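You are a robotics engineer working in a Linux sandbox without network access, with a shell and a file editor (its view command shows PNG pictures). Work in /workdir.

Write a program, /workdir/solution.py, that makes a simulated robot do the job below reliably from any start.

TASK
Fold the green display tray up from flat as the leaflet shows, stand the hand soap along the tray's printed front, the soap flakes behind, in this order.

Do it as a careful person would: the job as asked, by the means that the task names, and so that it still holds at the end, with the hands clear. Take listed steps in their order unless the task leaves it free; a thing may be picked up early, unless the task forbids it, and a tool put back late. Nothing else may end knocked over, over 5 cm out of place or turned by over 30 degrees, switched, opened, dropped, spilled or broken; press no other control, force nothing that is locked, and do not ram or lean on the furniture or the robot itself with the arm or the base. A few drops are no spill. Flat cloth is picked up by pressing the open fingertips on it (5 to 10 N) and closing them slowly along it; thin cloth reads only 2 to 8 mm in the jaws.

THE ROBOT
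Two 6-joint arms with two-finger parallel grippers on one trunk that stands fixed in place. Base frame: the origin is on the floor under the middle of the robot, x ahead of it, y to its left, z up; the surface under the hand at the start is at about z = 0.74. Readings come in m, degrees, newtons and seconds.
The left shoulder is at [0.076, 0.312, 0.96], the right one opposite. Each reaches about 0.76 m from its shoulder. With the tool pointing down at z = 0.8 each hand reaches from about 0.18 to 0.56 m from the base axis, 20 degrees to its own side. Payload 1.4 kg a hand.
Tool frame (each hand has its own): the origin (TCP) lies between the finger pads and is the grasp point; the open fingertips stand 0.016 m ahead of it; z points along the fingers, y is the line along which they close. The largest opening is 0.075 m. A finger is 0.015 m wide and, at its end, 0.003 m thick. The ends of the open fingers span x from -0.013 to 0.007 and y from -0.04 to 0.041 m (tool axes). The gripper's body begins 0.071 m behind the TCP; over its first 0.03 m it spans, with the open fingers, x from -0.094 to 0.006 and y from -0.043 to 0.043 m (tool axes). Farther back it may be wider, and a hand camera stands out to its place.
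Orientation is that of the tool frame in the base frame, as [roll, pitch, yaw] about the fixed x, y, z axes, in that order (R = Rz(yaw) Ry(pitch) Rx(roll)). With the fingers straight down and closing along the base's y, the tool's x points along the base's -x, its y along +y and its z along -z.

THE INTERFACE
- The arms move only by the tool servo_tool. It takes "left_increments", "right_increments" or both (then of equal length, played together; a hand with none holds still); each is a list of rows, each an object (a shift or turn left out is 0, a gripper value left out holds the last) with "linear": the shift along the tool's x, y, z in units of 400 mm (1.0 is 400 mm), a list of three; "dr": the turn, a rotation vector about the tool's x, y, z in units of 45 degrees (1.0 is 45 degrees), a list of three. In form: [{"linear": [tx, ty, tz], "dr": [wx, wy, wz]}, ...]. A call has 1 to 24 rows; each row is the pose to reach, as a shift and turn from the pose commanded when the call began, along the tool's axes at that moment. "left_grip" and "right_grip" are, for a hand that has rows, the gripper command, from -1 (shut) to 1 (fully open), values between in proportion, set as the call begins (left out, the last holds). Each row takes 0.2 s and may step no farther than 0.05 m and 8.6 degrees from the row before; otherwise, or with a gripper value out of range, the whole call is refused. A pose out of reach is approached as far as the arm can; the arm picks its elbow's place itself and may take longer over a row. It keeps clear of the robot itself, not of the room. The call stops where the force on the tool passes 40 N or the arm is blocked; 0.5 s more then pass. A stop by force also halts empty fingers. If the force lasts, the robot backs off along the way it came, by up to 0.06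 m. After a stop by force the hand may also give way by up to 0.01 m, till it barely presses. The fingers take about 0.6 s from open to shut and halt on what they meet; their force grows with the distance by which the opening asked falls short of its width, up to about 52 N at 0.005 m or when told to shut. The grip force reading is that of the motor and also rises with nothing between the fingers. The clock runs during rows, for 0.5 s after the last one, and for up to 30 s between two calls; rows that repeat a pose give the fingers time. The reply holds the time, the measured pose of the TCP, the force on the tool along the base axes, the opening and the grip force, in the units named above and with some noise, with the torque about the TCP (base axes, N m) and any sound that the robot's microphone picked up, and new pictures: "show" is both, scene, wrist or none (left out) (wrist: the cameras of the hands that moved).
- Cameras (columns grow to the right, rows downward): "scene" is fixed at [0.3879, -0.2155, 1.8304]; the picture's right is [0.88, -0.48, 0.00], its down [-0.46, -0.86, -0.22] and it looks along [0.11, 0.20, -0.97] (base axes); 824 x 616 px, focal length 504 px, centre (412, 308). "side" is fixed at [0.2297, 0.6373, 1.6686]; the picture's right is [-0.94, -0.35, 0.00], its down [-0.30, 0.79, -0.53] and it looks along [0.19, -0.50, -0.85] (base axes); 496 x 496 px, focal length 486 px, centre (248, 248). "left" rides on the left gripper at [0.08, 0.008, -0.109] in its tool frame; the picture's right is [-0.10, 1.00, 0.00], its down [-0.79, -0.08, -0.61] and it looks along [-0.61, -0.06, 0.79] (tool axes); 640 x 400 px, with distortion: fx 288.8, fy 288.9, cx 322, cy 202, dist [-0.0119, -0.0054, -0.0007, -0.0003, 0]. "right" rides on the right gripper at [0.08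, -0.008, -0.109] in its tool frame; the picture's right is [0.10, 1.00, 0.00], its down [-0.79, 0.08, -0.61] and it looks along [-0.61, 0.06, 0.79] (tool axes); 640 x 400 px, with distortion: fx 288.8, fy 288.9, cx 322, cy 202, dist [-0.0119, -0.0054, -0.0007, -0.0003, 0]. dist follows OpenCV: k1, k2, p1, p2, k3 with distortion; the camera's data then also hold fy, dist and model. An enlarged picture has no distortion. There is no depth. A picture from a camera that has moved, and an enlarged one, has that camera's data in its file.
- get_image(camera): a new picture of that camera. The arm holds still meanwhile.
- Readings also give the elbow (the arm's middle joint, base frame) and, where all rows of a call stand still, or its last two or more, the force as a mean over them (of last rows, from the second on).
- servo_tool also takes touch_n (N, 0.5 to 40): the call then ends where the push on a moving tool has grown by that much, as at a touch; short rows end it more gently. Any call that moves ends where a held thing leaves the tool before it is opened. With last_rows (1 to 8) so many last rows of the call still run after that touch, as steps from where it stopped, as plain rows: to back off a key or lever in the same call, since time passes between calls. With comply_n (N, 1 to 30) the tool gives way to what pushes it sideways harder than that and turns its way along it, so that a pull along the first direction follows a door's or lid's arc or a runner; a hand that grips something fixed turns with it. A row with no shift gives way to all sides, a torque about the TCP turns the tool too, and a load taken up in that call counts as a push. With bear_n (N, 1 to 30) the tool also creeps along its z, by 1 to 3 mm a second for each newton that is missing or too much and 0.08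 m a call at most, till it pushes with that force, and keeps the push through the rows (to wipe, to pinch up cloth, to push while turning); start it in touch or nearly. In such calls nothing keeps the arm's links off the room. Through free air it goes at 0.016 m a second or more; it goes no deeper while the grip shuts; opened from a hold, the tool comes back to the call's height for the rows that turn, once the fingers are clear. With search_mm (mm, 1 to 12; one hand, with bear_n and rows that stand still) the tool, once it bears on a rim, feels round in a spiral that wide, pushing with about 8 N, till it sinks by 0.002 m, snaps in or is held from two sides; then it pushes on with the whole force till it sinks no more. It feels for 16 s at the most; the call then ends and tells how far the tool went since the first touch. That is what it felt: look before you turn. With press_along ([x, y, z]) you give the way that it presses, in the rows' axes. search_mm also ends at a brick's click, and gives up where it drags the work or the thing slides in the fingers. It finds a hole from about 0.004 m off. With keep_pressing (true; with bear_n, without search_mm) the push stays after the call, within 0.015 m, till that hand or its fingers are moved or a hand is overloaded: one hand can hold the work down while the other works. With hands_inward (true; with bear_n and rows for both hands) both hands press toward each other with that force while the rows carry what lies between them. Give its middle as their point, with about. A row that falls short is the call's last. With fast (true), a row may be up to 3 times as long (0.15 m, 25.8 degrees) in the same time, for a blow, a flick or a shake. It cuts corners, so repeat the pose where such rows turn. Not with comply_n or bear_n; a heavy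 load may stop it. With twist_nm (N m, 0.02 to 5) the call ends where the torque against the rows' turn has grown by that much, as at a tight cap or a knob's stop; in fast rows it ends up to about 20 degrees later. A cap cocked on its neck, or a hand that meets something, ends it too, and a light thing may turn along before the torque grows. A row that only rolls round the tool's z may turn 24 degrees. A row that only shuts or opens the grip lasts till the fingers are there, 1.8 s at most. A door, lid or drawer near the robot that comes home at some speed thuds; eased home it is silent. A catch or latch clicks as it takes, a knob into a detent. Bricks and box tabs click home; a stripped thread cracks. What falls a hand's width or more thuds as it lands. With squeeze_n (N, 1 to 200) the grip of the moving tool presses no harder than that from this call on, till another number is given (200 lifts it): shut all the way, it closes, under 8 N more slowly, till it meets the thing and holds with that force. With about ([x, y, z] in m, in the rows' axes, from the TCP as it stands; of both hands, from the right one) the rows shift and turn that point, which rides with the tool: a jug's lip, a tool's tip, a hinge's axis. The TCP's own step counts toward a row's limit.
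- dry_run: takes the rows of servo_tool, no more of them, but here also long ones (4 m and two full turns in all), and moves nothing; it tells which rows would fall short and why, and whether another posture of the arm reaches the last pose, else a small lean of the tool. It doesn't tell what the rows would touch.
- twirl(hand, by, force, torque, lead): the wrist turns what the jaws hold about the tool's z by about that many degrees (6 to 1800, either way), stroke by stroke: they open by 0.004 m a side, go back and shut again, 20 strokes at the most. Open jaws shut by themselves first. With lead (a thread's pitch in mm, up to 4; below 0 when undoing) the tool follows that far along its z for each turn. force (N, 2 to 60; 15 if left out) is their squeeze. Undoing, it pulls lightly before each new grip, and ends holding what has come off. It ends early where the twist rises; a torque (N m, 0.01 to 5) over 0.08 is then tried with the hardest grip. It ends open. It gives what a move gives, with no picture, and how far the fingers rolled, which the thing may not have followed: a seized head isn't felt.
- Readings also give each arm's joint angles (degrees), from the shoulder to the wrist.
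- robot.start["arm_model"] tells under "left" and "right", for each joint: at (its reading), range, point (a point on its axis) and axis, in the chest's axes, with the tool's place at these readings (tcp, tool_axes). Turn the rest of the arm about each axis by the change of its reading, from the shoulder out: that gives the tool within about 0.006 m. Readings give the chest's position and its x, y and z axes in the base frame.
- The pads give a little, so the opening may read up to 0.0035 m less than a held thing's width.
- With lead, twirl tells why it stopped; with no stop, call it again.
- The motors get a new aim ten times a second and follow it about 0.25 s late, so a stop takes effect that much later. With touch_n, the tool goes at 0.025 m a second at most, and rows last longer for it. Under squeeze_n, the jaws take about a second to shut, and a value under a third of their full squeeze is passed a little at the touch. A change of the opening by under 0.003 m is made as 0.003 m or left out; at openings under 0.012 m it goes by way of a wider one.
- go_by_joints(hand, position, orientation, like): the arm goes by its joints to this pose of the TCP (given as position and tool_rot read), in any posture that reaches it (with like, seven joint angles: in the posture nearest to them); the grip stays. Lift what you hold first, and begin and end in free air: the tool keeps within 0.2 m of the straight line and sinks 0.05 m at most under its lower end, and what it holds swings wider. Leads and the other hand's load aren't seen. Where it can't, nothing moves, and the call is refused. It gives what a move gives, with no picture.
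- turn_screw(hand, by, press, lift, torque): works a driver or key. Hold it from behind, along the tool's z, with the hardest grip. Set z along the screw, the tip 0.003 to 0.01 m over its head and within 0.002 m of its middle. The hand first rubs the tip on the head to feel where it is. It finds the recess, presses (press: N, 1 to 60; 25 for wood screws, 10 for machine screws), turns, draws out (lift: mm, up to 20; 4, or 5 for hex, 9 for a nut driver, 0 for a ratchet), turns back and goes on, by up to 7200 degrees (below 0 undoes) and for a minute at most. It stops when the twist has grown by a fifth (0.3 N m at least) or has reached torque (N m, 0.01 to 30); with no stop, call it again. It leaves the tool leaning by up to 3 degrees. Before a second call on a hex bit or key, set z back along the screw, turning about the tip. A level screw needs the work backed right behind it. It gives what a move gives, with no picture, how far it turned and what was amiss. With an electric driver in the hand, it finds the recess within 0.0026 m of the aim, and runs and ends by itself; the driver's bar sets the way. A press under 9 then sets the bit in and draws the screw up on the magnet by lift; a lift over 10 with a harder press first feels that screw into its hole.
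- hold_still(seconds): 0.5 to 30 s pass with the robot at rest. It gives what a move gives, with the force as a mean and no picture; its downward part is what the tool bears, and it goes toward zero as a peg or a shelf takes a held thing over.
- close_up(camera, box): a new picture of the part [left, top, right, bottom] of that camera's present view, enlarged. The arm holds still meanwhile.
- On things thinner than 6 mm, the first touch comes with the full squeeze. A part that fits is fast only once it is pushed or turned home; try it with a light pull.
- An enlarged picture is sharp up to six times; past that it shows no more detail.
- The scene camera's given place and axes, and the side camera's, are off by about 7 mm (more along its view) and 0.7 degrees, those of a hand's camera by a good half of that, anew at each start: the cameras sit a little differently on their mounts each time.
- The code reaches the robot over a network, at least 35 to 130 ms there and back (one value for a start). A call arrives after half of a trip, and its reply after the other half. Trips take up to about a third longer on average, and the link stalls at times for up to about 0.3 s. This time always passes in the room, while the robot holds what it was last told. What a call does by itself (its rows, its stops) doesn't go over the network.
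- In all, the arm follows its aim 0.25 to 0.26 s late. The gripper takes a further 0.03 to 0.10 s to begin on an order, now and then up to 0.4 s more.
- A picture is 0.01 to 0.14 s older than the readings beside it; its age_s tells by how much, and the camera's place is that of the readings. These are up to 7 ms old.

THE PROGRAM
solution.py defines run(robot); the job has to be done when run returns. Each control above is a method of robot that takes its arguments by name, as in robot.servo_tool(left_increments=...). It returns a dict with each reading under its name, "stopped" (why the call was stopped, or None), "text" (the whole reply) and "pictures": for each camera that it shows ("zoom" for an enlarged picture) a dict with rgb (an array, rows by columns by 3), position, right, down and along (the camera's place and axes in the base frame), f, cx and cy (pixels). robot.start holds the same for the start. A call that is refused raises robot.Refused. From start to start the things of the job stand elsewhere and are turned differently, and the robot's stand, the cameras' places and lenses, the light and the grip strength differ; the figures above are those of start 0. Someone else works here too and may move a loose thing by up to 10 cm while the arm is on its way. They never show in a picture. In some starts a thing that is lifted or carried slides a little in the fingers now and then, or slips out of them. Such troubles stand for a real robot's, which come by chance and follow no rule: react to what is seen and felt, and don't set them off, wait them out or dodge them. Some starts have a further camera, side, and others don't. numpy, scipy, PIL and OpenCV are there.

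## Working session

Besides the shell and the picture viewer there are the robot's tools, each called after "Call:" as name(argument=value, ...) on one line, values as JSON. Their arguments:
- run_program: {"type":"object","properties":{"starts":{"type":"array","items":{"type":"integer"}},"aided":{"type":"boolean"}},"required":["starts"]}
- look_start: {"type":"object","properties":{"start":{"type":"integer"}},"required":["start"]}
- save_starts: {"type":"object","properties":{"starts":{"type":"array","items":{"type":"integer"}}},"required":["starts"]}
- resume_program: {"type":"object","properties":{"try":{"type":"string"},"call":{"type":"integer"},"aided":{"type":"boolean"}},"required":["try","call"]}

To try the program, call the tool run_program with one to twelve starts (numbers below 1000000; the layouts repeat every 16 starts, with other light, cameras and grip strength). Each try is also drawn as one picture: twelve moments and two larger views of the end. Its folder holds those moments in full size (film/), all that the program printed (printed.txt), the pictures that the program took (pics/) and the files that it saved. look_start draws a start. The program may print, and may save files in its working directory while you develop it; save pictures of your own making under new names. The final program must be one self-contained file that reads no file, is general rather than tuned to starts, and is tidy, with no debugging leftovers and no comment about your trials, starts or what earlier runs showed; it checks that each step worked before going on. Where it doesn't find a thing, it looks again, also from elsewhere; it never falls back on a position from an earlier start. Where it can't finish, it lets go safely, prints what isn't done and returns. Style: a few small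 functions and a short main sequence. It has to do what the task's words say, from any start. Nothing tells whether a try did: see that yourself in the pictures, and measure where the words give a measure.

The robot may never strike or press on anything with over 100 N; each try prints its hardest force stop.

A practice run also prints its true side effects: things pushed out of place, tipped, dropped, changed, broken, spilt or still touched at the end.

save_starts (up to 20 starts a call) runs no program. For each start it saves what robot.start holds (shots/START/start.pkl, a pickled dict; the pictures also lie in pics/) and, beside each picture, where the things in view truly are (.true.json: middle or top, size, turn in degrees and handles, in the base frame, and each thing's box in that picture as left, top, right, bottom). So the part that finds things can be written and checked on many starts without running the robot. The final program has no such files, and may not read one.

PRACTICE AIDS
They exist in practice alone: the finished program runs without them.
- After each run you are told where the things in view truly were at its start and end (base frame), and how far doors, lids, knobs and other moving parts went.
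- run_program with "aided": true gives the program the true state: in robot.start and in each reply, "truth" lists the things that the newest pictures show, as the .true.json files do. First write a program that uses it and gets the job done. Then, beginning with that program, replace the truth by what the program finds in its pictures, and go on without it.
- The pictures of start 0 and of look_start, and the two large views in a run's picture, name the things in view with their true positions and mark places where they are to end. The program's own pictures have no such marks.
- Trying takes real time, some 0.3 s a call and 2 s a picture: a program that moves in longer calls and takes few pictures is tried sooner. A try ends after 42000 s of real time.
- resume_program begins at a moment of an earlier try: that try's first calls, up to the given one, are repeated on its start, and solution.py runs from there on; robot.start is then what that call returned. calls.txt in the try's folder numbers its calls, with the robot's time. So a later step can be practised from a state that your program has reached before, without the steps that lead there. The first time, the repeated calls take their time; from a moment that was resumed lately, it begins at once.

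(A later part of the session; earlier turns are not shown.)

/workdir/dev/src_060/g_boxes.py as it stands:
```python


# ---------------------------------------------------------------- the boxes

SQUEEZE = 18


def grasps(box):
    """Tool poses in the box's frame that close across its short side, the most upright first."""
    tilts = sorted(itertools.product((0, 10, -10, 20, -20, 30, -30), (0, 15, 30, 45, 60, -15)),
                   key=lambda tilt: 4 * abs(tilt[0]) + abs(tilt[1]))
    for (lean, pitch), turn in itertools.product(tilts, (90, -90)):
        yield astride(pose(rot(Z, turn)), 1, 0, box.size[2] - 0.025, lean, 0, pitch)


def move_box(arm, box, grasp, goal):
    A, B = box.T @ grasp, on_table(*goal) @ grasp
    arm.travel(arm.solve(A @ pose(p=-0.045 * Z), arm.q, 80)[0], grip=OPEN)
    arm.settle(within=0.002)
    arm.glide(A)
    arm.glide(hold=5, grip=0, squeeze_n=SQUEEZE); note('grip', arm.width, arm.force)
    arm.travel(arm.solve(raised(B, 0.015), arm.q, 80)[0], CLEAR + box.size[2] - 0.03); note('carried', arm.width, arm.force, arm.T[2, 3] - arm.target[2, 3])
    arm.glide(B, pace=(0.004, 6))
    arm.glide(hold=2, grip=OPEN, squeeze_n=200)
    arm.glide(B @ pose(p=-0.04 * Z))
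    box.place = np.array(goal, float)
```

```bash
cd /workdir && cat src/f_look.py src/g_boxes.py
```

```text
# ---------------------------------------------------------------- looking

CELL = 0.005
GRID = np.stack(np.broadcast_arrays(np.arange(0.1, 0.85, CELL)[:, None], np.arange(-0.7, 0.7, CELL), TABLE), -1)
WOBBLE = np.repeat([0.15, 0.7], 3)   # degrees by which the joints' offsets change from posture to posture


class World:
    """The two arms, by their sides, and all that has been seen of the things on the table."""

    def __init__(self, robot):
        self.robot, self.arms = robot, {side: Arm(robot, side) for side in SIGNS}
        for side, arm in self.arms.items():
            arm.other = self.arms[-side]
        self.tray, self.boxes = Tray((0.42, 0, 0)), []
        self.scene_nudge, self.room, self.edge, self.looks = np.zeros(6), None, None, 0

    def things_but(self, box):
        return [self.tray] + [other for other in self.boxes if other is not box]

    def arms_in_turn(self):
        """The arms in the order in which they can leave the work: first the one that reaches across."""
        return sorted(self.arms.values(), key=lambda arm: arm.side * arm.T[1, 3])


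def cells(points):
    """Rows and columns of the grid under these points."""
    index = np.round((points - GRID[0, 0])[..., :2] / CELL).astype(int)
    return tuple(np.clip(index, 0, np.array(GRID.shape[:2]) - 1).T)


def smooth(image, radius):
    disc = cv2.getStructuringElement(cv2.MORPH_ELLIPSE, (2 * round(radius / CELL) + 1,) * 2).astype(np.float32)
    return cv2.filter2D(image.astype(np.float32), -1, disc / disc.sum())


def depth_in(mask):
    """How far each cell lies inside a region of the grid."""
    return cv2.distanceTransform(np.pad(mask.astype(np.uint8), 1), cv2.DIST_L2, 5)[1:-1, 1:-1] * CELL


def aim_camera(arm, point, facing, tilt, distance):
    """Put the hand's camera at a distance from a point, toward an azimuth on the arm's side and tilted from above."""
    toward = rot(Z, facing * arm.side) @ X
    R = rot(np.cross(Z, toward), tilt - 18) @ np.c_[toward, np.cross(toward, Z), -Z]
    eye = point + distance * (sind(tilt) * toward + cosd(tilt) * Z)
    T = pose(R, eye - R @ arm.eye[:3, 3])
    T[:3, 3] = np.clip(T[:3, 3], (0.25, -0.6, TABLE + CLEAR), (0.52, 0.6, 2))
    arm.go(T, grip=OPEN, squeeze_n=200)


def snap(arm):
    return arm.picture().without(arm.parts()[:3] + arm.other.parts())


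def scene_picture(world):
    picture = Picture(world.robot.get_image(camera='scene')['pictures']['scene'])
    picture.nudge = world.scene_nudge
    return picture.without(world.arms[1].parts() + world.arms[-1].parts())


def standing_parts(world):
    return [face for face in world.tray.faces() if face[:, 2].max() > TABLE + 0.02]


def edge_on_parts(tray, picture):
    """The standing panels that show a near camera little but their cut edges."""
    parts = []
    for P, face in zip(tray.T @ panel_poses(tray.angles), tray.faces()):
        if face[:, 2].max() > TABLE + 0.02 and abs(apply(inv(P), picture.T[:3, 3])[2]) < 0.03:
            parts.append(np.r_[face + 0.005 * P[:3, 2], face - 0.005 * P[:3, 2]])
    return parts


def sighting(world, picture, thing):
    """A thing and a picture in which whatever may cover its outline counts as hidden."""
    def nearer(part):
        return np.linalg.norm(part.mean(0) - picture.T[:3, 3]) < np.linalg.norm((thing.T - picture.T)[:3, 3])

    parts = [box.corners() for box in world.boxes if box is not thing
             and (thing.kind in ('tray', box.kind) or nearer(box.corners()))]
    if thing.kind != 'tray':
        parts += filter(nearer, standing_parts(world))
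    return picture.without(parts), thing


def overview(world):
    """Pictures of the whole table, from the fixed camera and from the hands, each time from other places."""
    world.looks += 1
    for arm in world.arms_in_turn():
        arm.offset[:] = arm.usual_offset
        arm.travel(ASIDE, 0.21, grip=OPEN, squeeze_n=200)
    pictures = [scene_picture(world)]
    for arm in world.arms.values():
        for x, y, facing, tilt in ((0.38, 0.55, 105, 12), (0.45, 0.42, 170, 25), (0.45, 0.25, 110, 25)):
            aim_camera(arm, np.array([x, y * arm.side, TABLE]), facing + 15 * (world.looks % 3 - 1), tilt, 0.43)
            pictures.append(snap(arm))
    return pictures


# the tray

def search_tray(world, pictures):
    """Look for the tray all over the middle of the table."""
    tray, guesses = world.tray, []
    for y, turn in itertools.product((0, 0.15, -0.15), (0, 60, -60)):
        guess = copy.deepcopy(tray)
        guess.place[:] = 0.42, y, tray.place[2] + turn
        guesses.append((search(guess, pictures, Unknowns((guess.place, (0.05, 0.05, 25)))), guess.place))
    place = max(guesses, key=lambda guess: guess[0])[1]
    tray.place[:] = *place[:2], tray.place[2] + wrap(place[2] - tray.place[2], 180)


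def calibrate(world, scene):
    """Find from several views of the blank and of the fingers what the cameras' and joints' readings are off by."""
    tray, views = world.tray, []
    for arm in world.arms.values():
        own = []
        for y, *view in ((0.05, 60, 35, 0.38), (0.08, 100, 22, 0.33), (0.03, 140, 40, 0.4), (0, 100, 45, 0.42)):
            aim_camera(arm, tray.T[:3, 3] + y * arm.side * Y, *view)
            own.append(arm.picture())
        arm.mount_error[:], arm.offset[:] = 0, 0
        fit([(picture, Fingers(arm)) for picture in own], Unknowns((arm.mount_error, np.repeat([0.004, 0.4], 3))),
            (30, 20, 10, 5, 3))
        own = [picture.without(apply(picture.T @ inv(arm.eye), part) for part in hand_parts(OPEN)[:3]) for picture in own]
        unknowns = Unknowns((arm.offset, (1, 0.5, 0.6, 2, 2, 2)))
        search(tray, own, unknowns)
        fit([sighting(world, picture, tray) for picture in own], unknowns, (20, 10, 5))
        views += own
    unknowns = Unknowns((tray.place, (0.02, 0.02, 2)), (scene.nudge, np.repeat([0.007, 0.7], 3)),
                        *[(arm.offset, (1, 0.5, 0.5, 2, 2, 2)) for arm in world.arms.values()],
                        *[(picture.nudge, np.repeat([0.001, 0.2], 3)) for picture in views])
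    share = fit([sighting(world, picture, tray) for picture in views + [scene]], unknowns, (8, 4, 3))
    note('calibrated', round(share, 2), *[arm.offset.round(1) for arm in world.arms.values()])
    if share < 0.75:
        unknowns.set(0 * unknowns.x)
        raise Trouble('the views of the blank do not agree')
    for arm in world.arms.values():
        arm.usual_offset = arm.offset.copy()
    return views


def track_tray(world, pictures):
    """Find how the last work has left the tray; tells whether it is seen well."""
    tray, guesses = world.tray, []
    change = np.array([tray.hoped.get(flap, angle) for flap, angle in zip(FLAPS, tray.angles)]) - tray.angles
    doubt = np.array([6 + abs(turn) / 5 if flap in tray.hoped else 0 for flap, turn in zip(FLAPS, change)])
    pictures = [sighting(world, picture, tray)[0] for picture in pictures]
    for share in (1, 0.5, 0) if tray.hoped else (1,):
        guess = copy.deepcopy(tray)
        guess.angles += change * share
        search(guess, pictures, Unknowns((guess.place, (0.02, 0.02, 6)), (guess.angles, doubt)))
        unknowns = Unknowns((guess.place, (0.005, 0.005, 2)), (guess.angles, 2 + doubt / 2),
                            *[(picture.nudge, np.repeat([0.001, 0.2], 3)) for picture in pictures])
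        guesses.append((fit([(picture, guess) for picture in pictures], unknowns, (8, 5, 3)) + 0.02 * share, guess))
        for picture in pictures:
            picture.nudge[:] = 0
    score, guess = max(guesses, key=lambda guess: guess[0])
    note('  tracked', np.round([g[0] for g in guesses], 2)) if score < 0.9 else 0
    if score > 0.7:
        tray.place, tray.angles, tray.hoped = guess.place, guess.angles, {}
    return score > 0.7


def printed_share(tray, side, picture):
    """How much of a wall's outer face is not green, or NaN where the picture does not show that face."""
    wall = tray.T @ panel_poses(tray.angles)[1 + FLAPS.index(('wall', side))]
    if -unit(apply(inv(wall), picture.T[:3, 3]) - side * HALF_WIDTH * X)[2] < 0.2:
        return np.nan
    points = cuboid(side * (HALF_WIDTH + np.arange(0.009, 0.044, 0.001)), np.arange(-0.09, 0.09, 0.001), [-CARD / 2])
    green = picture.shows('tray', apply(wall, points))
    return 1 - np.nanmean(green) if np.isfinite(green).mean() > 0.7 else np.nan


def find_front(world):
    """Look at both long walls from outside: the printed one is the front."""
    world.looks += 1
    printed = {side: [] for side in SIGNS}
    for arm, side in itertools.product(world.arms.values(), SIGNS):
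        outward = wrap(world.tray.place[2] + 90 - 90 * side) * arm.side
        if 0 < outward < 180:
            aim_camera(arm, world.tray.T[:3, 3], np.clip(outward, 75, 140) + 8 * (world.looks % 3 - 1), 50, 0.36)
            printed[side].append(printed_share(world.tray, side, peek(world, arm, world.tray)))
    shares = {side: np.nanmax(printed[side] + [0]) for side in SIGNS}
    front = max(shares, key=shares.get)
    note('  print', {k: np.round(v, 3) for k, v in printed.items()})
    if shares[front] > 0.02 + 2 * shares[-front]:
        world.tray.front = front


# the boxes and the table

def seen_share(kind, points, pictures):
    shown = np.array([picture.shows(kind, at) for picture in pictures for at in points])
    return np.nansum(shown, 0), np.isfinite(shown).sum(0)


def find_boxes(world, pictures):
    """Add the boxes that are missing: where their colour shows from all sides and their outline fits."""
    for kind, count in COUNTS.items():
        known = [box.corners() for box in world.boxes] + standing_parts(world)
        shown, seen = seen_share(kind, [GRID + SIZES[kind][2] * h * Z for h in (0.15, 0.6, 1)],
                                 [picture.without(known) for picture in pictures])
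        likely, found = smooth(shown, 0.02) / (smooth(seen, 0.02) + 0.5), []
        while sum(box.kind == kind for box in world.boxes) < count and likely.max() > 0.6:
            spot = GRID.reshape(-1, 3)[likely.argmax()]
            likely[np.linalg.norm(GRID - spot, axis=-1) < SIZES[kind][1] - 0.004] = 0
            found.append(Box(kind, standing(kind, *spot[:2], 0)))
            world.boxes.append(found[-1])
        for box in found:
            fit_box(world, box, pictures)
        for box in found:
            if fit_box(world, box, pictures) < 0.75 and fit_box(world, box, close_views(world, box), True) < 0.7:
                world.boxes.remove(box)


def close_views(world, box):
    arm, pictures = world.arms[1 if box.T[1, 3] > 0 else -1], []
    arm.other.travel(ASIDE)
    for facing in (175, 105):
        aim_camera(arm, box.T[:3, 3], facing, 25, 0.38)
        pictures.append(snap(arm))
    return pictures


def fit_box(world, box, pictures, widely=False):
    """Try a box in all turns near where it seems to be; tells what share of its outline fits at best."""
    sightings, (x, y), guesses = [sighting(world, picture, box) for picture in pictures], box.T[:2, 3], []
    for turn in range(0, 180, 30):
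        box.give_to(None, standing(box.kind, x, y, turn))
        if widely:
            search(box, [picture for picture, _ in sightings], Unknowns((box.shift, sliding(0.02, 15))))
        guesses.append((fit(sightings, Unknowns((box.shift, sliding(0.008, 15))), (10, 6, 4)), box.T))
    share, T = max(guesses, key=lambda guess: guess[0])
    note('  box', box.kind, T[:2, 3], '%.2f' % share, widely)
    box.give_to(None, T)
    return share


def sliding(distance, degrees):
    return distance, distance, 0, 0, 0, degrees


def still_there(world, box, pictures):
    core = apply(box.T, cuboid(*[np.linspace(-0.3, 0.3, 4)] * 3) * box.size)
    shown, seen = seen_share(box.kind, [core], [sighting(world, picture, box)[0] for picture in pictures])
    note('  there', box.kind, box.T[:2, 3], shown.sum(), seen.sum()) if shown.sum() < 0.8 * seen.sum() else 0
    return shown.sum() >= 0.6 * seen.sum() - 5


def map_table(world, pictures):
    """Find how far each spot is from the table's edges and from the leaflet, and where its near edge runs."""
    pictures = [picture.without(box.corners() for box in world.boxes) for picture in pictures]
    (plain, seen), (green, _) = (seen_share(kind, [GRID], pictures) for kind in ('table', 'tray'))
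    for box in world.boxes:
        under = gaps(GRID, box) < 0.01
        plain[under] = seen[under] = 1
    plain = smooth(plain + green, 0.015) > 0.75 * smooth(seen, 0.015)
    outlines = cv2.findContours(plain.astype(np.uint8), cv2.RETR_EXTERNAL, cv2.CHAIN_APPROX_NONE)[0]
    table = cv2.fillPoly(np.zeros(plain.shape, np.uint8), [max(outlines, key=cv2.contourArea)], 1)
    world.room = depth_in(table)
    world.edge = GRID[np.argmax(table[:, np.abs(GRID[0, :, 1]) < 0.4].mean(1) > 0.7), 0, 0]


# keeping up

def explore(world):
    """Find the blank, the boxes and the table, and learn the robot's own errors."""
    pictures = overview(world)
    search_tray(world, pictures)
    fit([(pictures[0], world.tray)], Unknowns((world.tray.place, (0.01, 0.01, 3))), (10, 6, 3))
    pictures += calibrate(world, pictures[0])
    world.boxes = []
    find_boxes(world, pictures)
    map_table(world, pictures)


def survey(world):
    """With both hands clear, look the tray and the boxes over; what is not where it was is looked for everywhere."""
    for _ in range(3):
        for arm in world.arms_in_turn():
            arm.offset[:] = arm.usual_offset
            aim_camera(arm, world.tray.T[:3, 3] + 0.07 * arm.side * Y, 100, 42, 0.42)
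        pictures = [snap(arm) for arm in world.arms.values()]
        if track_tray(world, pictures):
            break
        search_tray(world, overview(world))
    else:
        raise Trouble('the tray cannot be made out')
    pictures.append(scene_picture(world))
    world.boxes = [box for box in world.boxes if still_there(world, box, pictures)]
    for _ in range(3):
        if len(world.boxes) < sum(COUNTS.values()):
            find_boxes(world, pictures + overview(world))


def peek(world, arm, *things):
    """Check from near by that things are where they were, and take up the small errors that show."""
    arm.offset[:] = arm.usual_offset
    picture, pairs = snap(arm), [(arm.offset, WOBBLE)]
    picture = picture.without(edge_on_parts(world.tray, picture))
    for thing in things:
        if thing is world.tray:
            pairs += [(thing.place, (0.003, 0.003, 1)), (thing.angles, 2)]
        else:
            pairs += [(thing.shift, (0.004, 0.002, 0.004, 2, 6, 2) if thing.holder is arm else sliding(0.008, 8))]
    unknowns = Unknowns(*pairs)
    share = fit([sighting(world, picture, thing) for thing in things], unknowns, (32, 16, 8, 5))
    if share < 0.6:
        unknowns.set(0 * unknowns.x)
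        world.boxes = [box for box in world.boxes if box not in things or box.holder is arm]
        raise Trouble(f'the {things[0].kind} is not where it was')
    return picture


# ---------------------------------------------------------------- moving boxes

SQUEEZE, GRIP_DEPTH = 18, 0.023
WEIGHTS = {'soap': 1.2, 'flakes': 2.2}
TRUNK = 0.15    # no part of a hand may come nearer to the robot than this x


def astride(hinge, way, x, z, lean=0.0, finger=0.0, pitch=0.0):
    """The tool closing across a hinge (x outward), leaning inward and pitched toward its camera.

    The point between the fingertips that is `finger` outward of their middle comes to lie at x and z.
    """
    R = rot(Y, -lean) @ rot(X, -way * pitch) @ np.c_[way * Y, way * X, -Z]
    return hinge @ pose(R, (x, 0, z) - R @ (0, way * finger, TIP))


def can_reach(arm, poses, things=(), width=OPEN):
    """Whether the arm reaches all these poses clear of the trunk, of the table and of these things."""
    for T in poses:
        q, miss = arm.posture(T)
        if miss > 0.001:
            return False
        fingers, hand = arm.parts(q, width)[:2], arm.parts(q)[2:5]
        if (np.vstack(hand)[:, [0, 2]] < (TRUNK, TABLE + 0.02)).any():
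            return False
        if things and (clearance(fingers, things) < 0.003 or clearance(hand, things) < 0.012):
            return False
    return True


class Grasp:
    """A way to take a box from above. One that leans across the jaws tilts the box as they shut."""

    def __init__(self, box, turn, pitch, lean):
        self.box, self.turn, self.pitch, self.lean = box, turn, pitch, lean
        self.width = box.size[1] if turn % 180 else box.size[0]
        self.cost = abs(pitch) + 6 * abs(lean) + 25 * (self.width > box.size[1])
        self.hold = astride(pose(rot(Z, turn)), 1, 0, box.size[2] / 2 - GRIP_DEPTH, 0, 0, pitch)

    def at(self, back=0.0):
        x, z = self.lean / 8000 - back * sind(self.lean), back * cosd(self.lean) - abs(self.lean) / 10000
        frame = self.box.T @ pose(rot(Z, self.turn))
        return astride(frame, 1, x, self.box.size[2] / 2 - GRIP_DEPTH + z, self.lean, 0, self.pitch)


def grasps(world, box):
    """The arms and grasps that can take a box where it stands, the nearer arm and the most upright grasps first."""
    choices = itertools.product((90, -90, 0, 180), (0, 15, 30, 45, 55, -15, -30), (0, 8, -8, 20, -20, 27, -27, 33, -33))
    choices = sorted((Grasp(box, *choice) for choice in choices), key=lambda grasp: grasp.cost)
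    for side in sorted(SIGNS, key=lambda side: -side * box.T[1, 3]):
        arm = world.arms[side]
        for grasp in choices:
            if grasp.width < OPEN - 0.01 and can_reach(arm, [grasp.at(), grasp.at(0.05)], world.things_but(box)):
                yield arm, grasp


def rise_needed(parts, things):
    """By how much some parts have to be lifted to be well clear of the table and of these things."""
    for rise in np.arange(-0.15, 0.2, 0.005):
        if np.vstack(parts)[:, 2].min() + rise > TABLE + 0.02 and clearance([p + rise * Z for p in parts], things) > 0.02:
            break
    return rise


def hover(world, box, goal):
    """A box's pose above a goal, clear of what stands round it."""
    corners = apply(goal @ inv(box.T), box.corners())
    return raised(goal, rise_needed([corners], world.things_but(box)))


def can_put(world, arm, grasp, goal):
    poses = [T @ grasp.hold for T in (goal, hover(world, grasp.box, goal))]
    return can_reach(arm, poses, world.things_but(grasp.box), grasp.width + 0.014)


def take(world, arm, grasp):
    box = grasp.box
    arm.other.travel(ASIDE)
    arm.go(grasp.at(0.055), grip=OPEN)
    peek(world, arm, box)
    arm.settle(grasp.at(0.035))
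    arm.glide(grasp.at(), pace=(0.008, 6))
    if np.linalg.norm(arm.lag) > 0.008:
        raise Trouble('the fingers did not get round a box')
    arm.glide(hold=5, grip=0, squeeze_n=SQUEEZE)
    note('  grip', grasp.turn, grasp.pitch, grasp.lean, arm.width)
    if abs(arm.width - grasp.width) > 0.005:
        raise Trouble('a box was not gripped squarely')
    box.give_to(arm, arm.T @ inv(grasp.hold))
    arm.load = WEIGHTS[box.kind]


def carry(world, arm, box, goal):
    """Take the held box to above a goal, no higher than the things on the way ask for."""
    things, T = world.things_but(box), hover(world, box, goal) @ inv(box.local)
    start, end = arm.aim + arm.offset, arm.posture(T, lever=0.05)[0]
    way, heights = [start + (end - start) * s for s in np.linspace(0, 1, 15)], []
    for q in way:
        tool = arm.chain(q)[0]
        parts = arm.parts(q)[:5] + [apply(tool @ inv(arm.T), box.corners())]
        heights.append(tool[2, 3] - TABLE + rise_needed(parts, things))
    heights = [max(heights[max(k - 1, 0):k + 2]) for k in range(len(way))]
    arm.swing(*arm.lifted(start, heights[0])[1:], *[arm.lifted(q, h)[-1] for q, h in zip(way, heights)], end)


def steer(arm, box, goal, **options):
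    """Move the held box to a pose."""
    if arm.width < box.size[1] - 0.008:
        raise Trouble('a box slipped from the fingers')
    arm.glide(goal @ inv(box.local), **options)


def release(arm, box, holder):
    box.give_to(holder)
    arm.load, T = 0, arm.target
    arm.glide(hold=2, grip=min(arm.width + 0.016, OPEN), squeeze_n=200)
    arm.swing(*arm.lifted(arm.aim + arm.offset, T[2, 3] - TABLE + 0.055)[1:])


def set_down(world, arm, box, goal):
    """Stand the held box on the table."""
    carry(world, arm, box, goal)
    with contextlib.suppress(Trouble):
        peek(world, arm, box)
    steer(arm, box, raised(goal, -0.002), pace=(0.005, 4))
    release(arm, box, None)
    box.give_to(None, goal)


def free_spots(world, arm, box, free=None):
    """Poses on the open table for a box, with its long side toward the arm, the handiest first.

    With `free`, each cell's distance from the work, they lie near the box; without it, near the tray.
    """
    near = box.T[:3, 3]
    if free is None:
        free, near = gaps(GRID, world.tray) - 0.05, (0.45, 0.25 * arm.side, TABLE)
    radius = np.linalg.norm(box.size[:2]) / 2
    outward = GRID[..., :2] - arm.points[0, :2]
    reach = np.linalg.norm(outward, axis=-1)
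    space = np.min([gaps(GRID, other) for other in world.things_but(box)], 0)
    spare = np.minimum.reduce([world.room - 0.012, free, space - 0.03]) - radius
    cost = (np.linalg.norm(GRID - near, axis=-1) / 3 + 3 * np.maximum(np.abs(reach - 0.37) - 0.08, 0)
            - 2 * np.minimum(spare, 0.02) + 10 * (spare < 0))
    for _ in range(6):
        k = np.unravel_index(cost.argmin(), cost.shape)
        if spare[k] >= 0:
            yield standing(box.kind, *GRID[k][:2], np.degrees(np.arctan2(*outward[k][::-1])))
        cost[np.linalg.norm(GRID - GRID[k], axis=-1) < 0.04] += 1


def move_aside(world, box, free=None):
    """Stand a box where it is out of the way and easy to take again; tells whether there was a way to."""
    for arm, grasp in itertools.islice(grasps(world, box), 12):
        for spot, turn in itertools.product(free_spots(world, arm, box, free), (0, 180)):
            if can_put(world, arm, grasp, spot @ pose(rot(Z, turn))):
                note('  aside', box.kind, box.T[:2, 3], spot[:2, 3])
                take(world, arm, grasp)
                set_down(world, arm, box, spot @ pose(rot(Z, turn)))
                return True
    return False


# ---------------------------------------------------------------- filling the tray

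SHELF = {'soap': [(0.0325, -0.067), (0.0325, 0), (0.0325, 0.067)], 'flakes': [(-0.03, 0.051), (-0.03, -0.051)]}


def berth(tray, kind, k, inset=0.0):
    """Where a box belongs: the soap along the front, the flakes behind."""
    x, y = SHELF[kind][k] - inset * np.sign(SHELF[kind][k])
    return tray.T @ pose(rot(Z, 90), (x * tray.front, y, CARD + SIZES[kind][2] / 2))


def in_berth(world, kind, k):
    """The box that stands in a berth, if there is one."""
    goal = berth(world.tray, kind, k)
    for box in world.boxes:
        if box.kind == kind and apart(box.T, goal)[0] < 0.012 and abs(wrap(yaw_of(box.T) - yaw_of(goal), 180)) < 10:
            return box


def stand_in_tray(world, kind, k):
    """Put the nearest free box of a kind into a berth; one that cannot go there in one move is brought nearer."""
    tray, placed = world.tray, [in_berth(world, kind, j) for j in range(COUNTS[kind])]
    boxes = [box for box in world.boxes if box.kind == kind and box not in placed]
    for box in sorted(boxes, key=lambda box: apart(box.T, tray.T)[0]):
        for (arm, grasp), turn in itertools.product(itertools.islice(grasps(world, box), 12), (0, 180)):
            if abs(grasp.lean) < 10 and can_put(world, arm, grasp, berth(tray, kind, k) @ pose(rot(Z, turn))):
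                take(world, arm, grasp)
                return lower_in(world, arm, box, lambda inset: berth(tray, kind, k, inset) @ pose(rot(Z, turn)))
        if move_aside(world, box):
            return
    raise Trouble(f'no more {kind} can be found and taken')


def lower_in(world, arm, box, goal):
    """Lower the held box well clear of the walls, then slide it up to them."""
    carry(world, arm, box, goal(0.004))
    peek(world, arm, world.tray, box)
    steer(arm, box, hover(world, box, goal(0.004)))
    arm.settle()
    steer(arm, box, raised(goal(0.004), WALL + 0.007), pace=(0.008, 4))
    peek(world, arm, world.tray, box)
    for height in (WALL + 0.005, WALL - 0.015, 0.004):
        steer(arm, box, raised(goal(0.004), height), pace=(0.006, 4))
        note('  lag', (arm.lag * 1000).round(1))
        if arm.lag[2] > 0.008:
            raise Trouble('a box caught on the way into the tray')
        arm.settle()
    steer(arm, box, raised(goal(0), 0.002))
    steer(arm, box, raised(goal(0), -0.003), pace=(0.003, 4))
    release(arm, box, world.tray)
    box.give_to(world.tray, goal(0))
    peek(world, arm, box, world.tray)
```

```bash
cd /workdir && cat dev/replay.py dev/rp.py dev/tips.py dev/pk.py dev/sub.py dev/mont.py; ls runs | tail -30; cat runs/064_start9/printed.txt | tail -50
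```

```text
# usage: exec this, then w=replay('062_start9',141,stop=200)
exec(open('/workdir/dev/off.py').read())
RECORD=False
class Stop(Exception): pass
def replies(run):
    out={}
    with open(f'/workdir/runs/{run}/replies.pkl','rb') as f:
        while True:
            try: n,name,k,r=pickle.load(f)
            except EOFError: return out
            out[n]=(name,k,r)
def picture_data(run,n,R=None):
    r=(R or replies(run))[n][2]; p=dict(next(iter(r['pictures'].values()))); p['rgb']=cv2.imread(f'/workdir/runs/{run}/c%03d.png'%n)[...,::-1]; return p
class Replayer:
    class Refused(Exception): pass
    def __init__(s,run,n,stop):
        s.run,s.n,s.stop,s.R=run,n,stop,replies(run); p=f'/workdir/runs/{run}/start.pkl'
        s.start=pickle.load(open(p,'rb')) if os.path.exists(p) else None
    def __getattr__(s,name):
        def call(**k):
            s.n+=1
            if s.n>s.stop or s.n not in s.R: raise Stop(s.n)
            nm,k0,r=s.R[s.n]
            if nm!=name: raise Stop(f'diverged at {s.n}: {name} for {nm}')
            if isinstance(r,str): raise s.Refused(r)
            r=dict(r)
            if r['pictures']: r['pictures']={c:picture_data(s.run,s.n,s.R) for c in r['pictures']}
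            return r
        return call
def replay(run,pre=None,stop=10**9):
    global WORLD
    rb=Replayer(run,pre or 0,stop)
    try:
        if pre: WORLD=restore(rb,f'{run}/pre{pre}'); work(WORLD)
        else:
            WORLD=World(Counted(rb))
            for a in WORLD.arms.values(): a.get_in_step()
            any(attempt(WORLD,explore) for _ in range(4)); work(WORLD)
    except Stop as e: print('stop',e)
    return WORLD
def show(run,n,p,things,reach=3):
    return draw(p,dict(pic=picture_data(run,n)),things,reach)
# python3 dev/rp.py run a b  -> the replies
exec(open('/workdir/dev/replay.py').read())
R=replies(sys.argv[1])
for n in range(int(sys.argv[2]),int(sys.argv[3])+1):
    if n not in R: continue
    name,k,r=R[n]
    if isinstance(r,str): print(n,name,'REFUSED',r[:200]); continue
    if 'time_s' not in r: print(n,name,k); continue
    hs=[h for h in HANDS if h+'_increments' in k] or ['-']
    o=' '.join('%s=%s'%(a.split('_')[-1] if 'grip' in a else a,round(b,2) if isinstance(b,float) else b) for a,b in k.items() if 'incr' not in a and a not in('position','like','orientation'))
    print(n,'%.0f'%r['time_s'],name[:5],hs[0][0],len(k.get(hs[0]+'_increments',[])),o,'|',*['%s %s F %s w %.1f'%(h[0].upper(),ints((np.array(r[h+'_position'])-TABLE*Z)*1000),ints(r[h+'_contact_force']),r[h+'_grip_width']*1000) for h in HANDS],(r['stopped'] or '')[:70],*[l[:80] for l in r['text'].splitlines() if 'heard' in l])
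# python3 dev/tips.py run pre a b : fingertips in the tray frame at each call
exec(open('/workdir/dev/replay.py').read())
run_,pre,a_,b_=sys.argv[1],*map(int,sys.argv[2:5])
_read=Arm.read
def read(self,reply):
    _read(self,reply)
    n=WORLD.robot.n
    if a_<=n<=b_:
        P=inv(WORLD.tray.T)@self.T; Q=inv(WORLD.tray.T)@self.target
        f=lambda P,w:' '.join('['+ints(1000*apply(P,(0,s*w/2,TIP)))+']' for s in SIGNS)
        print('   ',n,self.name[0],f(P,self.width),'w %.1f'%(1000*self.width),'lag',ints(1000*self.lag),'z',ints(np.degrees(np.arcsin(P[:2,2]))),'/',ints(np.degrees(np.arcsin(Q[:2,2]))),'F',ints(self.force),'g %.0f'%reply[self.name+'_gripper_force'])
Arm.read=read
replay(run_,pre,b_)
# python3 dev/pk.py run pre call,call...   -> draws the peeks at these calls after the fit
exec(open('/workdir/dev/replay.py').read())
run_,pre,calls=sys.argv[1],int(sys.argv[2]),eval('['+sys.argv[3]+']'); IMS=[]
_fit2=fit
def fit(sightings,unknowns,reaches):
    s=_fit2(sightings,unknowns,reaches)
    n=WORLD.robot.n
    if n in calls and len({id(p.levels) for p,t in sightings})==1:
        p=sightings[0][0]; IMS.append(show(run_,n,p,[t for _,t in sightings],5))
    return s
replay(run_,pre,max(calls)); sheet(IMS,2,1.0 if len(IMS)>1 else 2)
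def sub(p,*pairs):
    p='/workdir/'+p; s=open(p).read()
    for a,b in pairs:
        assert a in s,(p,a); s=s.replace(a,b)
    open(p,'w').write(s)
import sys,cv2,numpy as np
def mont(files,out,cols=2,scale=1.0,labels=None):
    ims=[cv2.imread(f) if isinstance(f,str) else f for f in files]
    ims=[cv2.resize(i,None,fx=scale,fy=scale,interpolation=cv2.INTER_AREA if scale<1 else cv2.INTER_CUBIC) for i in ims]
    h=max(i.shape[0] for i in ims); w=max(i.shape[1] for i in ims)
    rows=(len(ims)+cols-1)//cols
    M=np.zeros((rows*h,cols*w,3),np.uint8)
    for k,i in enumerate(ims):
        r,c=divmod(k,cols); M[r*h:r*h+i.shape[0],c*w:c*w+i.shape[1]]=i
        t=labels[k] if labels else (files[k].split('/')[-1] if isinstance(files[k],str) else str(k))
        cv2.putText(M,t,(c*w+4,r*h+16),0,0.5,(0,0,255),2)
    cv2.imwrite(out,M)
if __name__=='__main__':
    mont(sys.argv[4:],sys.argv[1],int(sys.argv[2]),float(sys.argv[3]))
042_start9
043_start9
044_start9
045_start9
046_start9
047_start9
048_start9
049_start9
050_start9
051_start9
052_start9
053_start9
054_start9
055_start9
056_start9
057_start9
058_start9
059_start9
060_start1
060_start10
060_start12
060_start13
060_start3
060_start5
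060_start6
060_start7
061_start9
062_start9
063_start9
064_start9
  under [-4. -6. -4.]
  pressed [-5. -8. -9.]
  lock 0.0 0
  tracked [0.58 0.62 0.81]
[532] 513s 0.352,-0.098,-16 err 2,-4,-0.2 W+83/83 W-82/82 E++87/84 E-+87/86 O+42/44 T+21/41 I+52/29 E+-94/86 E--87/86
== roll the left end over
  pk 542 r 0.94 tip 2,0,0 T -1,0,0
[550] 552s 0.390,-0.005,-1 err 2,-7,0.0 W+83/83 W-82/82 E++87/86 E-+87/87 O+41/41 T+20/41 I+51/29 E+-93/86 E--87/86
== roll the left end over
  pk 561 r 0.96 tip 1,0,1 T -1,2,0
  under [-4. -5. -4.]
  pressed [ -6. -10. -10.]
Trouble: the finger did not get under an end flap
  tracked [0.78 0.89 0.9 ]
[575] 620s 0.390,-0.004,-2 err 2,-1,-0.2 W+83/83 W-82/82 E++87/86 E-+87/87 O+45/42 T+23/41 I+50/29 E+-93/86 E--87/86
== roll the left end over
  pk 586 r 0.96 tip 1,1,0 T -1,-2,0
  under [-4. -6. -3.]
  pressed [-6. -7. -9.]
Trouble: the finger did not get under an end flap
  tracked [0.7  0.85 0.88]
[597] 685s 0.394,-0.011,-3 err 2,-6,-0.4 W+83/84 W-82/82 E++86/85 E-+87/87 O+44/44 T+21/42 I+52/29 E+-93/86 E--87/86
== roll the left end over
  pk 608 r 0.95 tip 1,0,1 T -1,1,0
  under [-2. -6. -4.]
  pressed [ -6.  -9. -10.]
Trouble: the finger did not get under an end flap
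[622] 755s 0.394,-0.016,-4 err 1,-5,-0.5 W+83/84 W-83/82 E++86/86 E-+87/87 O+45/44 T+25/42 I+47/29 E+-93/86 E--87/86
== roll the left end over
  pk 633 r 0.98 tip 1,0,1 T -1,0,0
  under [-5. -6. -4.]
  pressed [ -6. -10. -10.]
Trouble: the finger did not get under an end flap
[646] 823s 0.396,-0.021,-6 err 2,-5,-0.6 W+83/84 W-83/82 E++86/85 E-+87/87 O+42/42 T+17/41 I+56/29 E+-93/86 E--87/86
== roll the left end over
  pk 658 r 0.96 tip 1,0,1 T -1,0,0
  under [-2. -5. -3.]
  pressed [ -7. -11. -10.]
Trouble: the finger did not get under an end flap
[670] 894s 0.395,-0.028,-6 err 2,-6,-0.2 W+83/83 W-83/82 E++86/86 E-+87/87 O+42/42 T+13/41 I+60/29 E+-93/86 E--87/86
== roll the left end over
  pk 681 r 0.94 tip 1,0,0 T 0,0,0
[688] 930s 0.386,-0.002,-1 err 2,-6,0.1 W+83/84 W-82/82 E++86/86 E-+87/87 O+41/42 T+13/41 I+59/29 E+-93/86 E--87/86
== roll the left end over
  pk 699 r 0.97 tip 1,0,1 T -1,1,0
  under [-3. -5. -3.]
  pressed [-5. -8. -9.]
  lock 0.0125 0
  tracked [0.53 0.57 0.72]
[720] 1010s 0.363,-0.009,-4 err 4,24,-0.3 W+83/83 W-83/82 E++86/85 E-+87/87 O+42/16 T+13/36 I+75/31 E+-93/86 E--87/86 T-4/0 I-4/0
```

```bash
cd /workdir && cat dev/x24.py; cat runs/059_start9/printed.txt; ls runs/059_start9 runs/059_start9/pics runs/059_start9/film; cat dev/off.py
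```

```text
def viewing(point,facing,tilt,distance):
    f=np.array([cosd(facing),sind(facing),0]); R=rot(np.cross(Z,f),tilt-18)@np.c_[f,np.cross(f,Z),-Z]
    return pose(R,point+distance*(sind(tilt)*f+cosd(tilt)*Z)-R@(0.08,0,-0.109))
def run(robot):
    arms={h:Arm(robot,h) for h in HANDS}; arms['left'].other,arms['right'].other=arms['right'],arms['left']
    D=dict(start={k:v for k,v in robot.start.items() if k!='truth'},views=[])
    def shot(tag,cam,**k):
        r=robot.get_image(camera=cam); a=arms.get(cam)
        D['views'].append(dict(tag=tag,cam=cam,pic=r['pictures'][cam],truth=tr(r),reading=a and a.reading,width=a and a.width,heading=a and a.heading,**k)); return r
    def aside(a): a.travel(np.array([-75,20,82,78,90,0.]),0.21)
    for a in arms.values(): a.get_in_step(); aside(a); print(a.T[:3,3]); shot('aside',a.name)
    t=tr(shot('scene','scene'))
    if 'side' in robot.start['pictures']: shot('scene','side')
    tray=Tray(true_place(t)); c=tray.T[:3,3]
    boxes=[Box('soap' if 'hand' in x['name'] else 'flakes',[*x['centre'][:2],x['yaw']]) for x in t if x['name'].endswith('box')]
    for a in arms.values():
        s=a.side
        for facing,tilt,d,dy in ((100,45,0.4,0),(140,40,0.4,0.03),(170,22,0.34,0.08),(100,22,0.33,0.08),(60,35,0.38,0.05)):
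            T=viewing(c+s*dy*Y,facing*s,tilt,d); q,m=a.solve(T,a.solve(pose(DOWN,[0.33,0.25*s,0.95]),a.q,100)[0],100,margin=3,lever=0.05)
            T=a.chain(q)[0]; print(a.name,facing,q.round(0),round(m,3),T[:3,3])
            if T[2,3]<0.92 or T[0,3]>0.52: continue
            a.travel(q,0.19); shot('tray',a.name)
        for b in boxes:
            if (b.place[1]>0)!=(s>0): continue
            for g in grasps(b):
                T=b.T@g; q,m=a.solve(raised(T,0.085 if b.kind=='flakes' else 0.12),a.solve(pose(DOWN,[0.33,0.25*s,0.95]),a.q,100)[0],80,margin=3)
                if m<1e-3 and apply(a.chain(q)[0],-0.185*Z)[0]>0.2:
                    a.travel(q); shot('over',a.name,box=b.place)
                    a.glide(raised(T,0.05)); shot('near',a.name,box=b.place); break
        aside(a)
    pickle.dump(D,open('data.pkl','wb'))
  pressed [ 25. -90.  48.] [ 25. -90.  48.] w 0.0 F[-3.  1. 17.]  [0.38, -0.006] -92.0 BW=84 FW=83 LBE=89 LFE=85 RBE=89 RFE=89 RIW=24 ROW=86 RWT=82
CHECKPOINT pressed 331
  above [-20. -73.  82.] [ -20. -119.   82.] w 45.4 F[-2.  6.  2.]  [0.38, -0.006] -92.0 BW=83 FW=83 LBE=89 LFE=85 RBE=89 RFE=89 RIW=21 ROW=86 RWT=85
  down [-22. -68.  13.] [ -22. -113.   12.] w 45.4 F[-0.  1.  4.]  [0.38, -0.006] -92.0 BW=85 FW=84 LBE=89 LFE=85 RFE=89 RIW=49 ROW=88 RWT=91
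stop left stopped in row 3 (left hand): the held thing left the tool; the commanded pose is now the measured one []
  28 [-23. -82.  10.] [ -23. -111.   10.] w 28.8 F[-1.  0.  1.]  [0.381, -0.004] -93.0 BW=85 FW=85 LBE=89 LFE=85 RFE=89 RIW=67 ROW=89 RWT=92
  18 [-23. -93.  10.] [ -23. -112.   10.] w 19.8 F[-4.  7.  6.]  [0.382, -0.003] -93.0 BW=85 FW=85 LBE=88 LFE=85 RFE=89 RIW=89 ROW=89 RWT=79
  15 [-23. -96.  10.] [ -23. -112.   10.] w 16.3 F[-4.  7.  4.]  [0.382, -0.003] -94.0 BW=85 FW=84 LBE=88 LFE=85 RFE=89 RIW=98 ROW=89 RWT=74
stop left stopped in row 4 (left hand): the held thing left the tool; the commanded pose is now the measured one []
  12 [ -21. -103.   11.] [ -21. -114.   11.] w 11.5 F[ 0. -0.  1.] ['heard: click, click'] [0.381, -0.004] -94.0 BW=88 FW=87 LBE=88 LFE=85 RFE=90 RIW=96 ROW=90 RWT=83
  0 [ -19. -104.   11.] [ -19. -113.   11.] w 8.6 F[-1.  1.  1.]  [0.38, -0.004] -93.0 BW=88 FW=87 LBE=88 LFE=85 RFE=90 RIW=96 ROW=90 RWT=84
  free [  33. -107.   92.] [  33. -107.   92.] w 0.0 F[-0.  2. -2.]  [0.381, -0.004] -93.0 BW=88 FW=87 LBE=88 LFE=85 RFE=90 RIW=96 ROW=90 RWT=84
  free [-20. -90.  77.] [ -19. -119.   77.] w 29.4 F[-0.  1. -4.]  [0.381, -0.004] -93.0 BW=88 FW=87 LBE=88 LFE=85 RFE=90 RIW=95 ROW=90 RWT=84
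 [0.381, -0.004] -93.0 BW=88 FW=87 LBE=88 LFE=85 RFE=90 RIW=95 ROW=90 RWT=84
CHECKPOINT locked 378
runs/059_start9:
calls.txt
film
film.png
locked.pkl
pics
pressed.pkl
printed.txt
solution.py

runs/059_start9/film:
00_583s.png
01_596s.png
02_602s.png
03_605s.png
04_609s.png
05_611s.png
06_617s.png
07_619s.png
08_621s.png
09_624s.png
10_634s.png
11_634s.png

runs/059_start9/pics:
378_right.json
378_right.png
383_scene.json
383_scene.png
384_side.json
384_side.png
385_right.json
385_right.png
389_scene.json
389_scene.png
390_side.json
390_side.png
391_left.json
391_left.png
393_scene.json
393_scene.png
394_side.json
394_side.png
395_left.json
395_left.png
399_scene.json
399_scene.png
400_side.json
400_side.png
401_left.json
401_left.png
403_scene.json
403_scene.png
404_side.json
404_side.png
405_left.json
405_left.png
408_scene.json
408_scene.png
409_side.json
409_side.png
410_left.json
410_left.png
413_scene.json
413_scene.png
414_side.json
414_side.png
415_left.json
415_left.png
417_scene.json
417_scene.png
418_side.json
418_side.png
419_left.json
419_left.png
421_scene.json
421_scene.png
422_side.json
422_side.png
423_right.json
423_right.png
426_scene.json
426_scene.png
427_side.json
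427_side.png
428_left.json
428_left.png
431_scene.json
431_scene.png
432_side.json
432_side.png
import pickle,json,sys,time,glob,os
for f in sorted(glob.glob('/workdir/src/*.py')): exec(open(f).read())
exec(open('/workdir/dev/dbg.py').read())
class Fake:
    def __init__(s,n): s.start=pickle.load(open(f'/workdir/shots/{n}/start.pkl','rb'))
def offarms(n=9):
    r=Fake(n); arms={h:Arm(r,SIDE[h]) for h in HANDS}
    for a in arms.values(): a.reading=a.aim=a.solve(pose(DOWN,[0.33,0.3*a.side,0.97]),a.q,100)[0]
    return arms
def load(path):
    d=json.load(open(path[:-4]+'.json')); d['rgb']=cv2.imread(path)[:,:,::-1]; return Picture(d)
def data(n):
    D=pickle.load(open(sorted(glob.glob(f'/workdir/runs/*_start{n}/data.pkl'))[-1],'rb'))
    class R: start=D['start']
    return D,{h:Arm(R,SIDE[h]) for h in HANDS}
def sheet(ims,cols,scale,out='/workdir/v/a.png'):
    h=max(i.shape[0] for i in ims); w=max(i.shape[1] for i in ims)
    ims=[np.pad(np.asarray(i).clip(0,255).astype(np.uint8),((0,h-i.shape[0]),(0,w-i.shape[1]),(0,0))) for i in ims]
    ims+=[ims[0]*0]*(-len(ims)%cols)
    M=np.vstack([np.hstack(ims[k:k+cols]) for k in range(0,len(ims),cols)])
    cv2.imwrite(out,cv2.resize(M,None,fx=scale,fy=scale,interpolation=cv2.INTER_AREA)[...,::-1])
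STARTS=(1,3,5,6,7,10,12,13)
def pic_of(v,arms,block=True):
    if v['cam'] not in arms: return Picture(v['pic'])
    a=arms[v['cam']]; a.reading,a.width=v['reading'],v['width']; p=a.picture(v['pic']); p.arm=a; p.v=v
    if block:
        p=p.without(a.parts()[:3])
    return p
def draw(p,v,things,reach=3):
    im=np.array(v['pic']['rgb']).copy(); im[p.blocked>0]//=2
    for t in things:
        pts,n=t.outline(p)
        if not len(n): continue
        px=p.pixels(pts()); f,iv=find_steps(p,t.kind,px,n,reach)
        for q,e in zip(px[iv],f[iv]): cv2.circle(im,(int(round(q[0])),int(round(q[1]))),1,(255,255,0) if abs(e)<1.5 else (255,0,0),-1)
    return im
def scatter(series,xl,yl,size=(700,600),grid=(0.05,0.05)):
    im=np.full((size[1],size[0],3),255,np.uint8)
    fx=lambda x:((np.asarray(x)-xl[0])/(xl[1]-xl[0])*size[0]).astype(int); fy=lambda y:((yl[1]-np.asarray(y))/(yl[1]-yl[0])*size[1]).astype(int)
    for x in np.arange(np.ceil(xl[0]/grid[0])*grid[0],xl[1],grid[0]): cv2.line(im,(int(fx(x)),0),(int(fx(x)),size[1]),(210,210,210)); cv2.putText(im,'%.3g'%round(x,6),(int(fx(x)),size[1]-4),0,0.4,(0,0,0))
    for y in np.arange(np.ceil(yl[0]/grid[1])*grid[1],yl[1],grid[1]): cv2.line(im,(0,int(fy(y))),(size[0],int(fy(y))),(210,210,210)); cv2.putText(im,'%.3g'%round(y,6),(0,int(fy(y))),0,0.4,(0,0,0))
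    for x,y,c in series:
        u,v=fx(x),fy(y); ok=(u>=0)&(u<size[0])&(v>=0)&(v<size[1]); im[v[ok],u[ok]]=c
    return im
```

```bash
cd /workdir && python3 dev/rp.py 064_start9 395 425; head -30 runs/064_start9/printed.txt
```

```text
395 942 servo r 8  | L 376,195,33 F 0,-1,-4 w 74.6 R 359,-8,94 F 0,-1,-4 w 0.0 
396 948 servo r 24 squeeze_n=200 grip=1.0 | L 376,195,34 F -1,0,-2 w 74.6 R 345,-225,254 F 4,2,2 w 74.9 
397 949 servo r 1 squeeze_n=200 grip=1.0 | L 376,195,34 F 0,0,-3 w 74.6 R 345,-225,254 F 4,0,1 w 74.9 
398 954 servo l 24 squeeze_n=200 grip=1.0 | L 341,225,242 F 4,-2,3 w 74.6 R 345,-225,254 F 4,1,1 w 74.9 
399 956 servo l 5 squeeze_n=200 grip=1.0 | L 341,225,242 F 4,-1,3 w 74.6 R 345,-225,254 F 4,1,0 w 74.9 
400 get_image {'camera': 'left'}
401 get_image {'camera': 'right'}
402 get_image {'camera': 'scene'}
403 962 servo l 24  | L 278,501,240 F -5,-4,-3 w 74.6 R 344,-225,253 F 4,1,1 w 74.9 
404 966 servo l 17  | L 137,602,239 F -1,-6,-3 w 74.6 R 344,-225,253 F 4,0,1 w 74.9 
405 972 servo r 24 grip=-1.0 | L 137,603,239 F -2,-5,-2 w 74.6 R 361,-12,111 F 1,0,2 w 0.0 
406 973 servo r 1 grip=-1.0 | L 137,603,239 F -2,-6,-2 w 74.6 R 364,-10,111 F 1,-1,2 w 0.0 
407 get_image {'camera': 'right'}
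408 975 servo r 5  | L 137,603,239 F -1,-5,-1 w 74.6 R 360,-10,37 F 0,-1,2 w 0.0 
409 976 servo r 1  | L 137,603,239 F -1,-5,-2 w 74.6 R 361,-9,37 F 0,-1,2 w 0.0 
410 976 servo r 1  | L 137,603,239 F -2,-5,-2 w 74.6 R 358,-9,37 F -4,-4,1 w 0.0 
411 977 servo r 1  | L 137,603,239 F -1,-5,-3 w 74.6 R 360,-10,39 F -5,-3,2 w 0.0 
412 979 servo r 7  | L 137,603,239 F -1,-5,-1 w 74.6 R 357,-14,19 F 0,1,18 w 0.0 
413 985 servo l 24 grip=-1.0 | L 374,248,41 F 0,0,1 w 0.0 R 357,-14,19 F 1,0,19 w 0.0 
414 986 servo l 1  | L 376,250,40 F -4,-2,1 w 0.0 R 357,-14,19 F 0,0,19 w 0.0 
415 987 servo l 1  | L 378,251,42 F 0,-1,-2 w 0.0 R 357,-14,19 F 1,0,20 w 0.0 
416 989 servo l 8  | L 377,223,9 F 4,4,-2 w 0.0 R 357,-14,19 F 0,0,19 w 0.0 
417 993 servo l 16  | L 408,127,86 F -2,1,3 w 0.0 R 357,-14,19 F 0,1,19 w 0.0 
418 995 servo l 8  | L 408,107,53 F 2,0,16 w 0.0 R 357,-14,19 F 1,0,18 w 0.0 
419 996 servo r 4 squeeze_n=200 grip=-0.47 | L 408,107,53 F 1,1,16 w 0.0 R 358,-4,26 F -2,2,4 w 19.5 
420 998 servo r 7  | L 407,107,53 F 1,0,16 w 0.0 R 358,-22,108 F -1,1,-4 w 19.8 
421 1000 servo l 4 squeeze_n=200 grip=-0.47 | L 409,105,66 F -1,-1,4 w 19.5 R 358,-22,108 F 0,0,-3 w 19.8 
422 1002 servo l 9  | L 404,143,96 F 3,0,-4 w 19.8 R 358,-22,109 F 1,2,-3 w 19.8 
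423 1007 servo r 24 squeeze_n=200 grip=1.0 | L 404,143,97 F 2,0,-3 w 19.8 R 346,-226,253 F 5,1,3 w 74.6 
424 1008 servo r 1 squeeze_n=200 grip=1.0 | L 404,143,97 F 2,-1,-4 w 19.8 R 346,-226,253 F 4,1,2 w 74.6 
425 1013 servo l 22 squeeze_n=200 grip=1.0 | L 341,227,244 F 5,0,2 w 74.9 R 345,-226,253 F 4,1,2 w 74.6 
[334] 12s 0.384,-0.001,1 err 2,-6,-0.2 W+82/0 W-82/0 E++87/88 E-+87/87
== fold the right ears in
  pk 345 l 0.91 tip 2,0,1 T 0,-1,0
  ear 0.0074
  ear 0.007
[362] 92s 0.384,-0.001,1 err 2,-6,-0.4 W+83/82 W-82/82 E++87/88 E-+87/87 E+-94/87 E--87/87
== roll the left end over
  pk 373 r 0.95 tip 1,0,1 T -1,1,0
[395] 202s 0.384,-0.001,1 err 2,-6,-0.4 W+82/84 W-82/82 E++87/88 E-+87/87 I+14/17 E+-94/87 E--87/87
== roll the left end over
  pk 407 r 0.92 tip 1,0,1 T -2,1,0
  under [-1. -3. -5.]
  pressed [-2. -4. -9.]
Trouble: the finger did not get under an end flap
[422] 267s 0.387,-0.007,-1 err 3,-4,-0.1 W+81/82 W-82/82 E++87/88 E-+87/87 O+47/46 T+39/41 I+31/28 E+-94/87 E--87/87
== roll the left end over
  pk 433 r 0.95 tip 1,0,1 T -1,-1,0
  under [-2. -5. -4.]
  pressed [-4. -7. -8.]
  lock 0.0 0
[456] 342s 0.370,-0.093,-7 err 1,-6,-0.4 W+83/84 W-83/82 E++87/88 E-+87/86 O+43/46 T+26/41 I+45/28 E+-94/87 E--87/86
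== roll the left end over
  pk 466 r 0.95 tip 1,-1,0 T -1,1,0
  tracked [0.9]
[474] 373s 0.388,-0.007,-1 err 2,-7,-0.7 W+83/84 W-82/82 E++87/86 E-+87/87 O+42/43 T+26/41 I+45/28 E+-94/86 E--87/86
== roll the left end over
  pk 485 r 0.95 tip 1,0,1 T -1,2,0
  under [-2. -6. -4.]
  pressed [-5. -8. -9.]
Trouble: the finger did not get under an end flap
```

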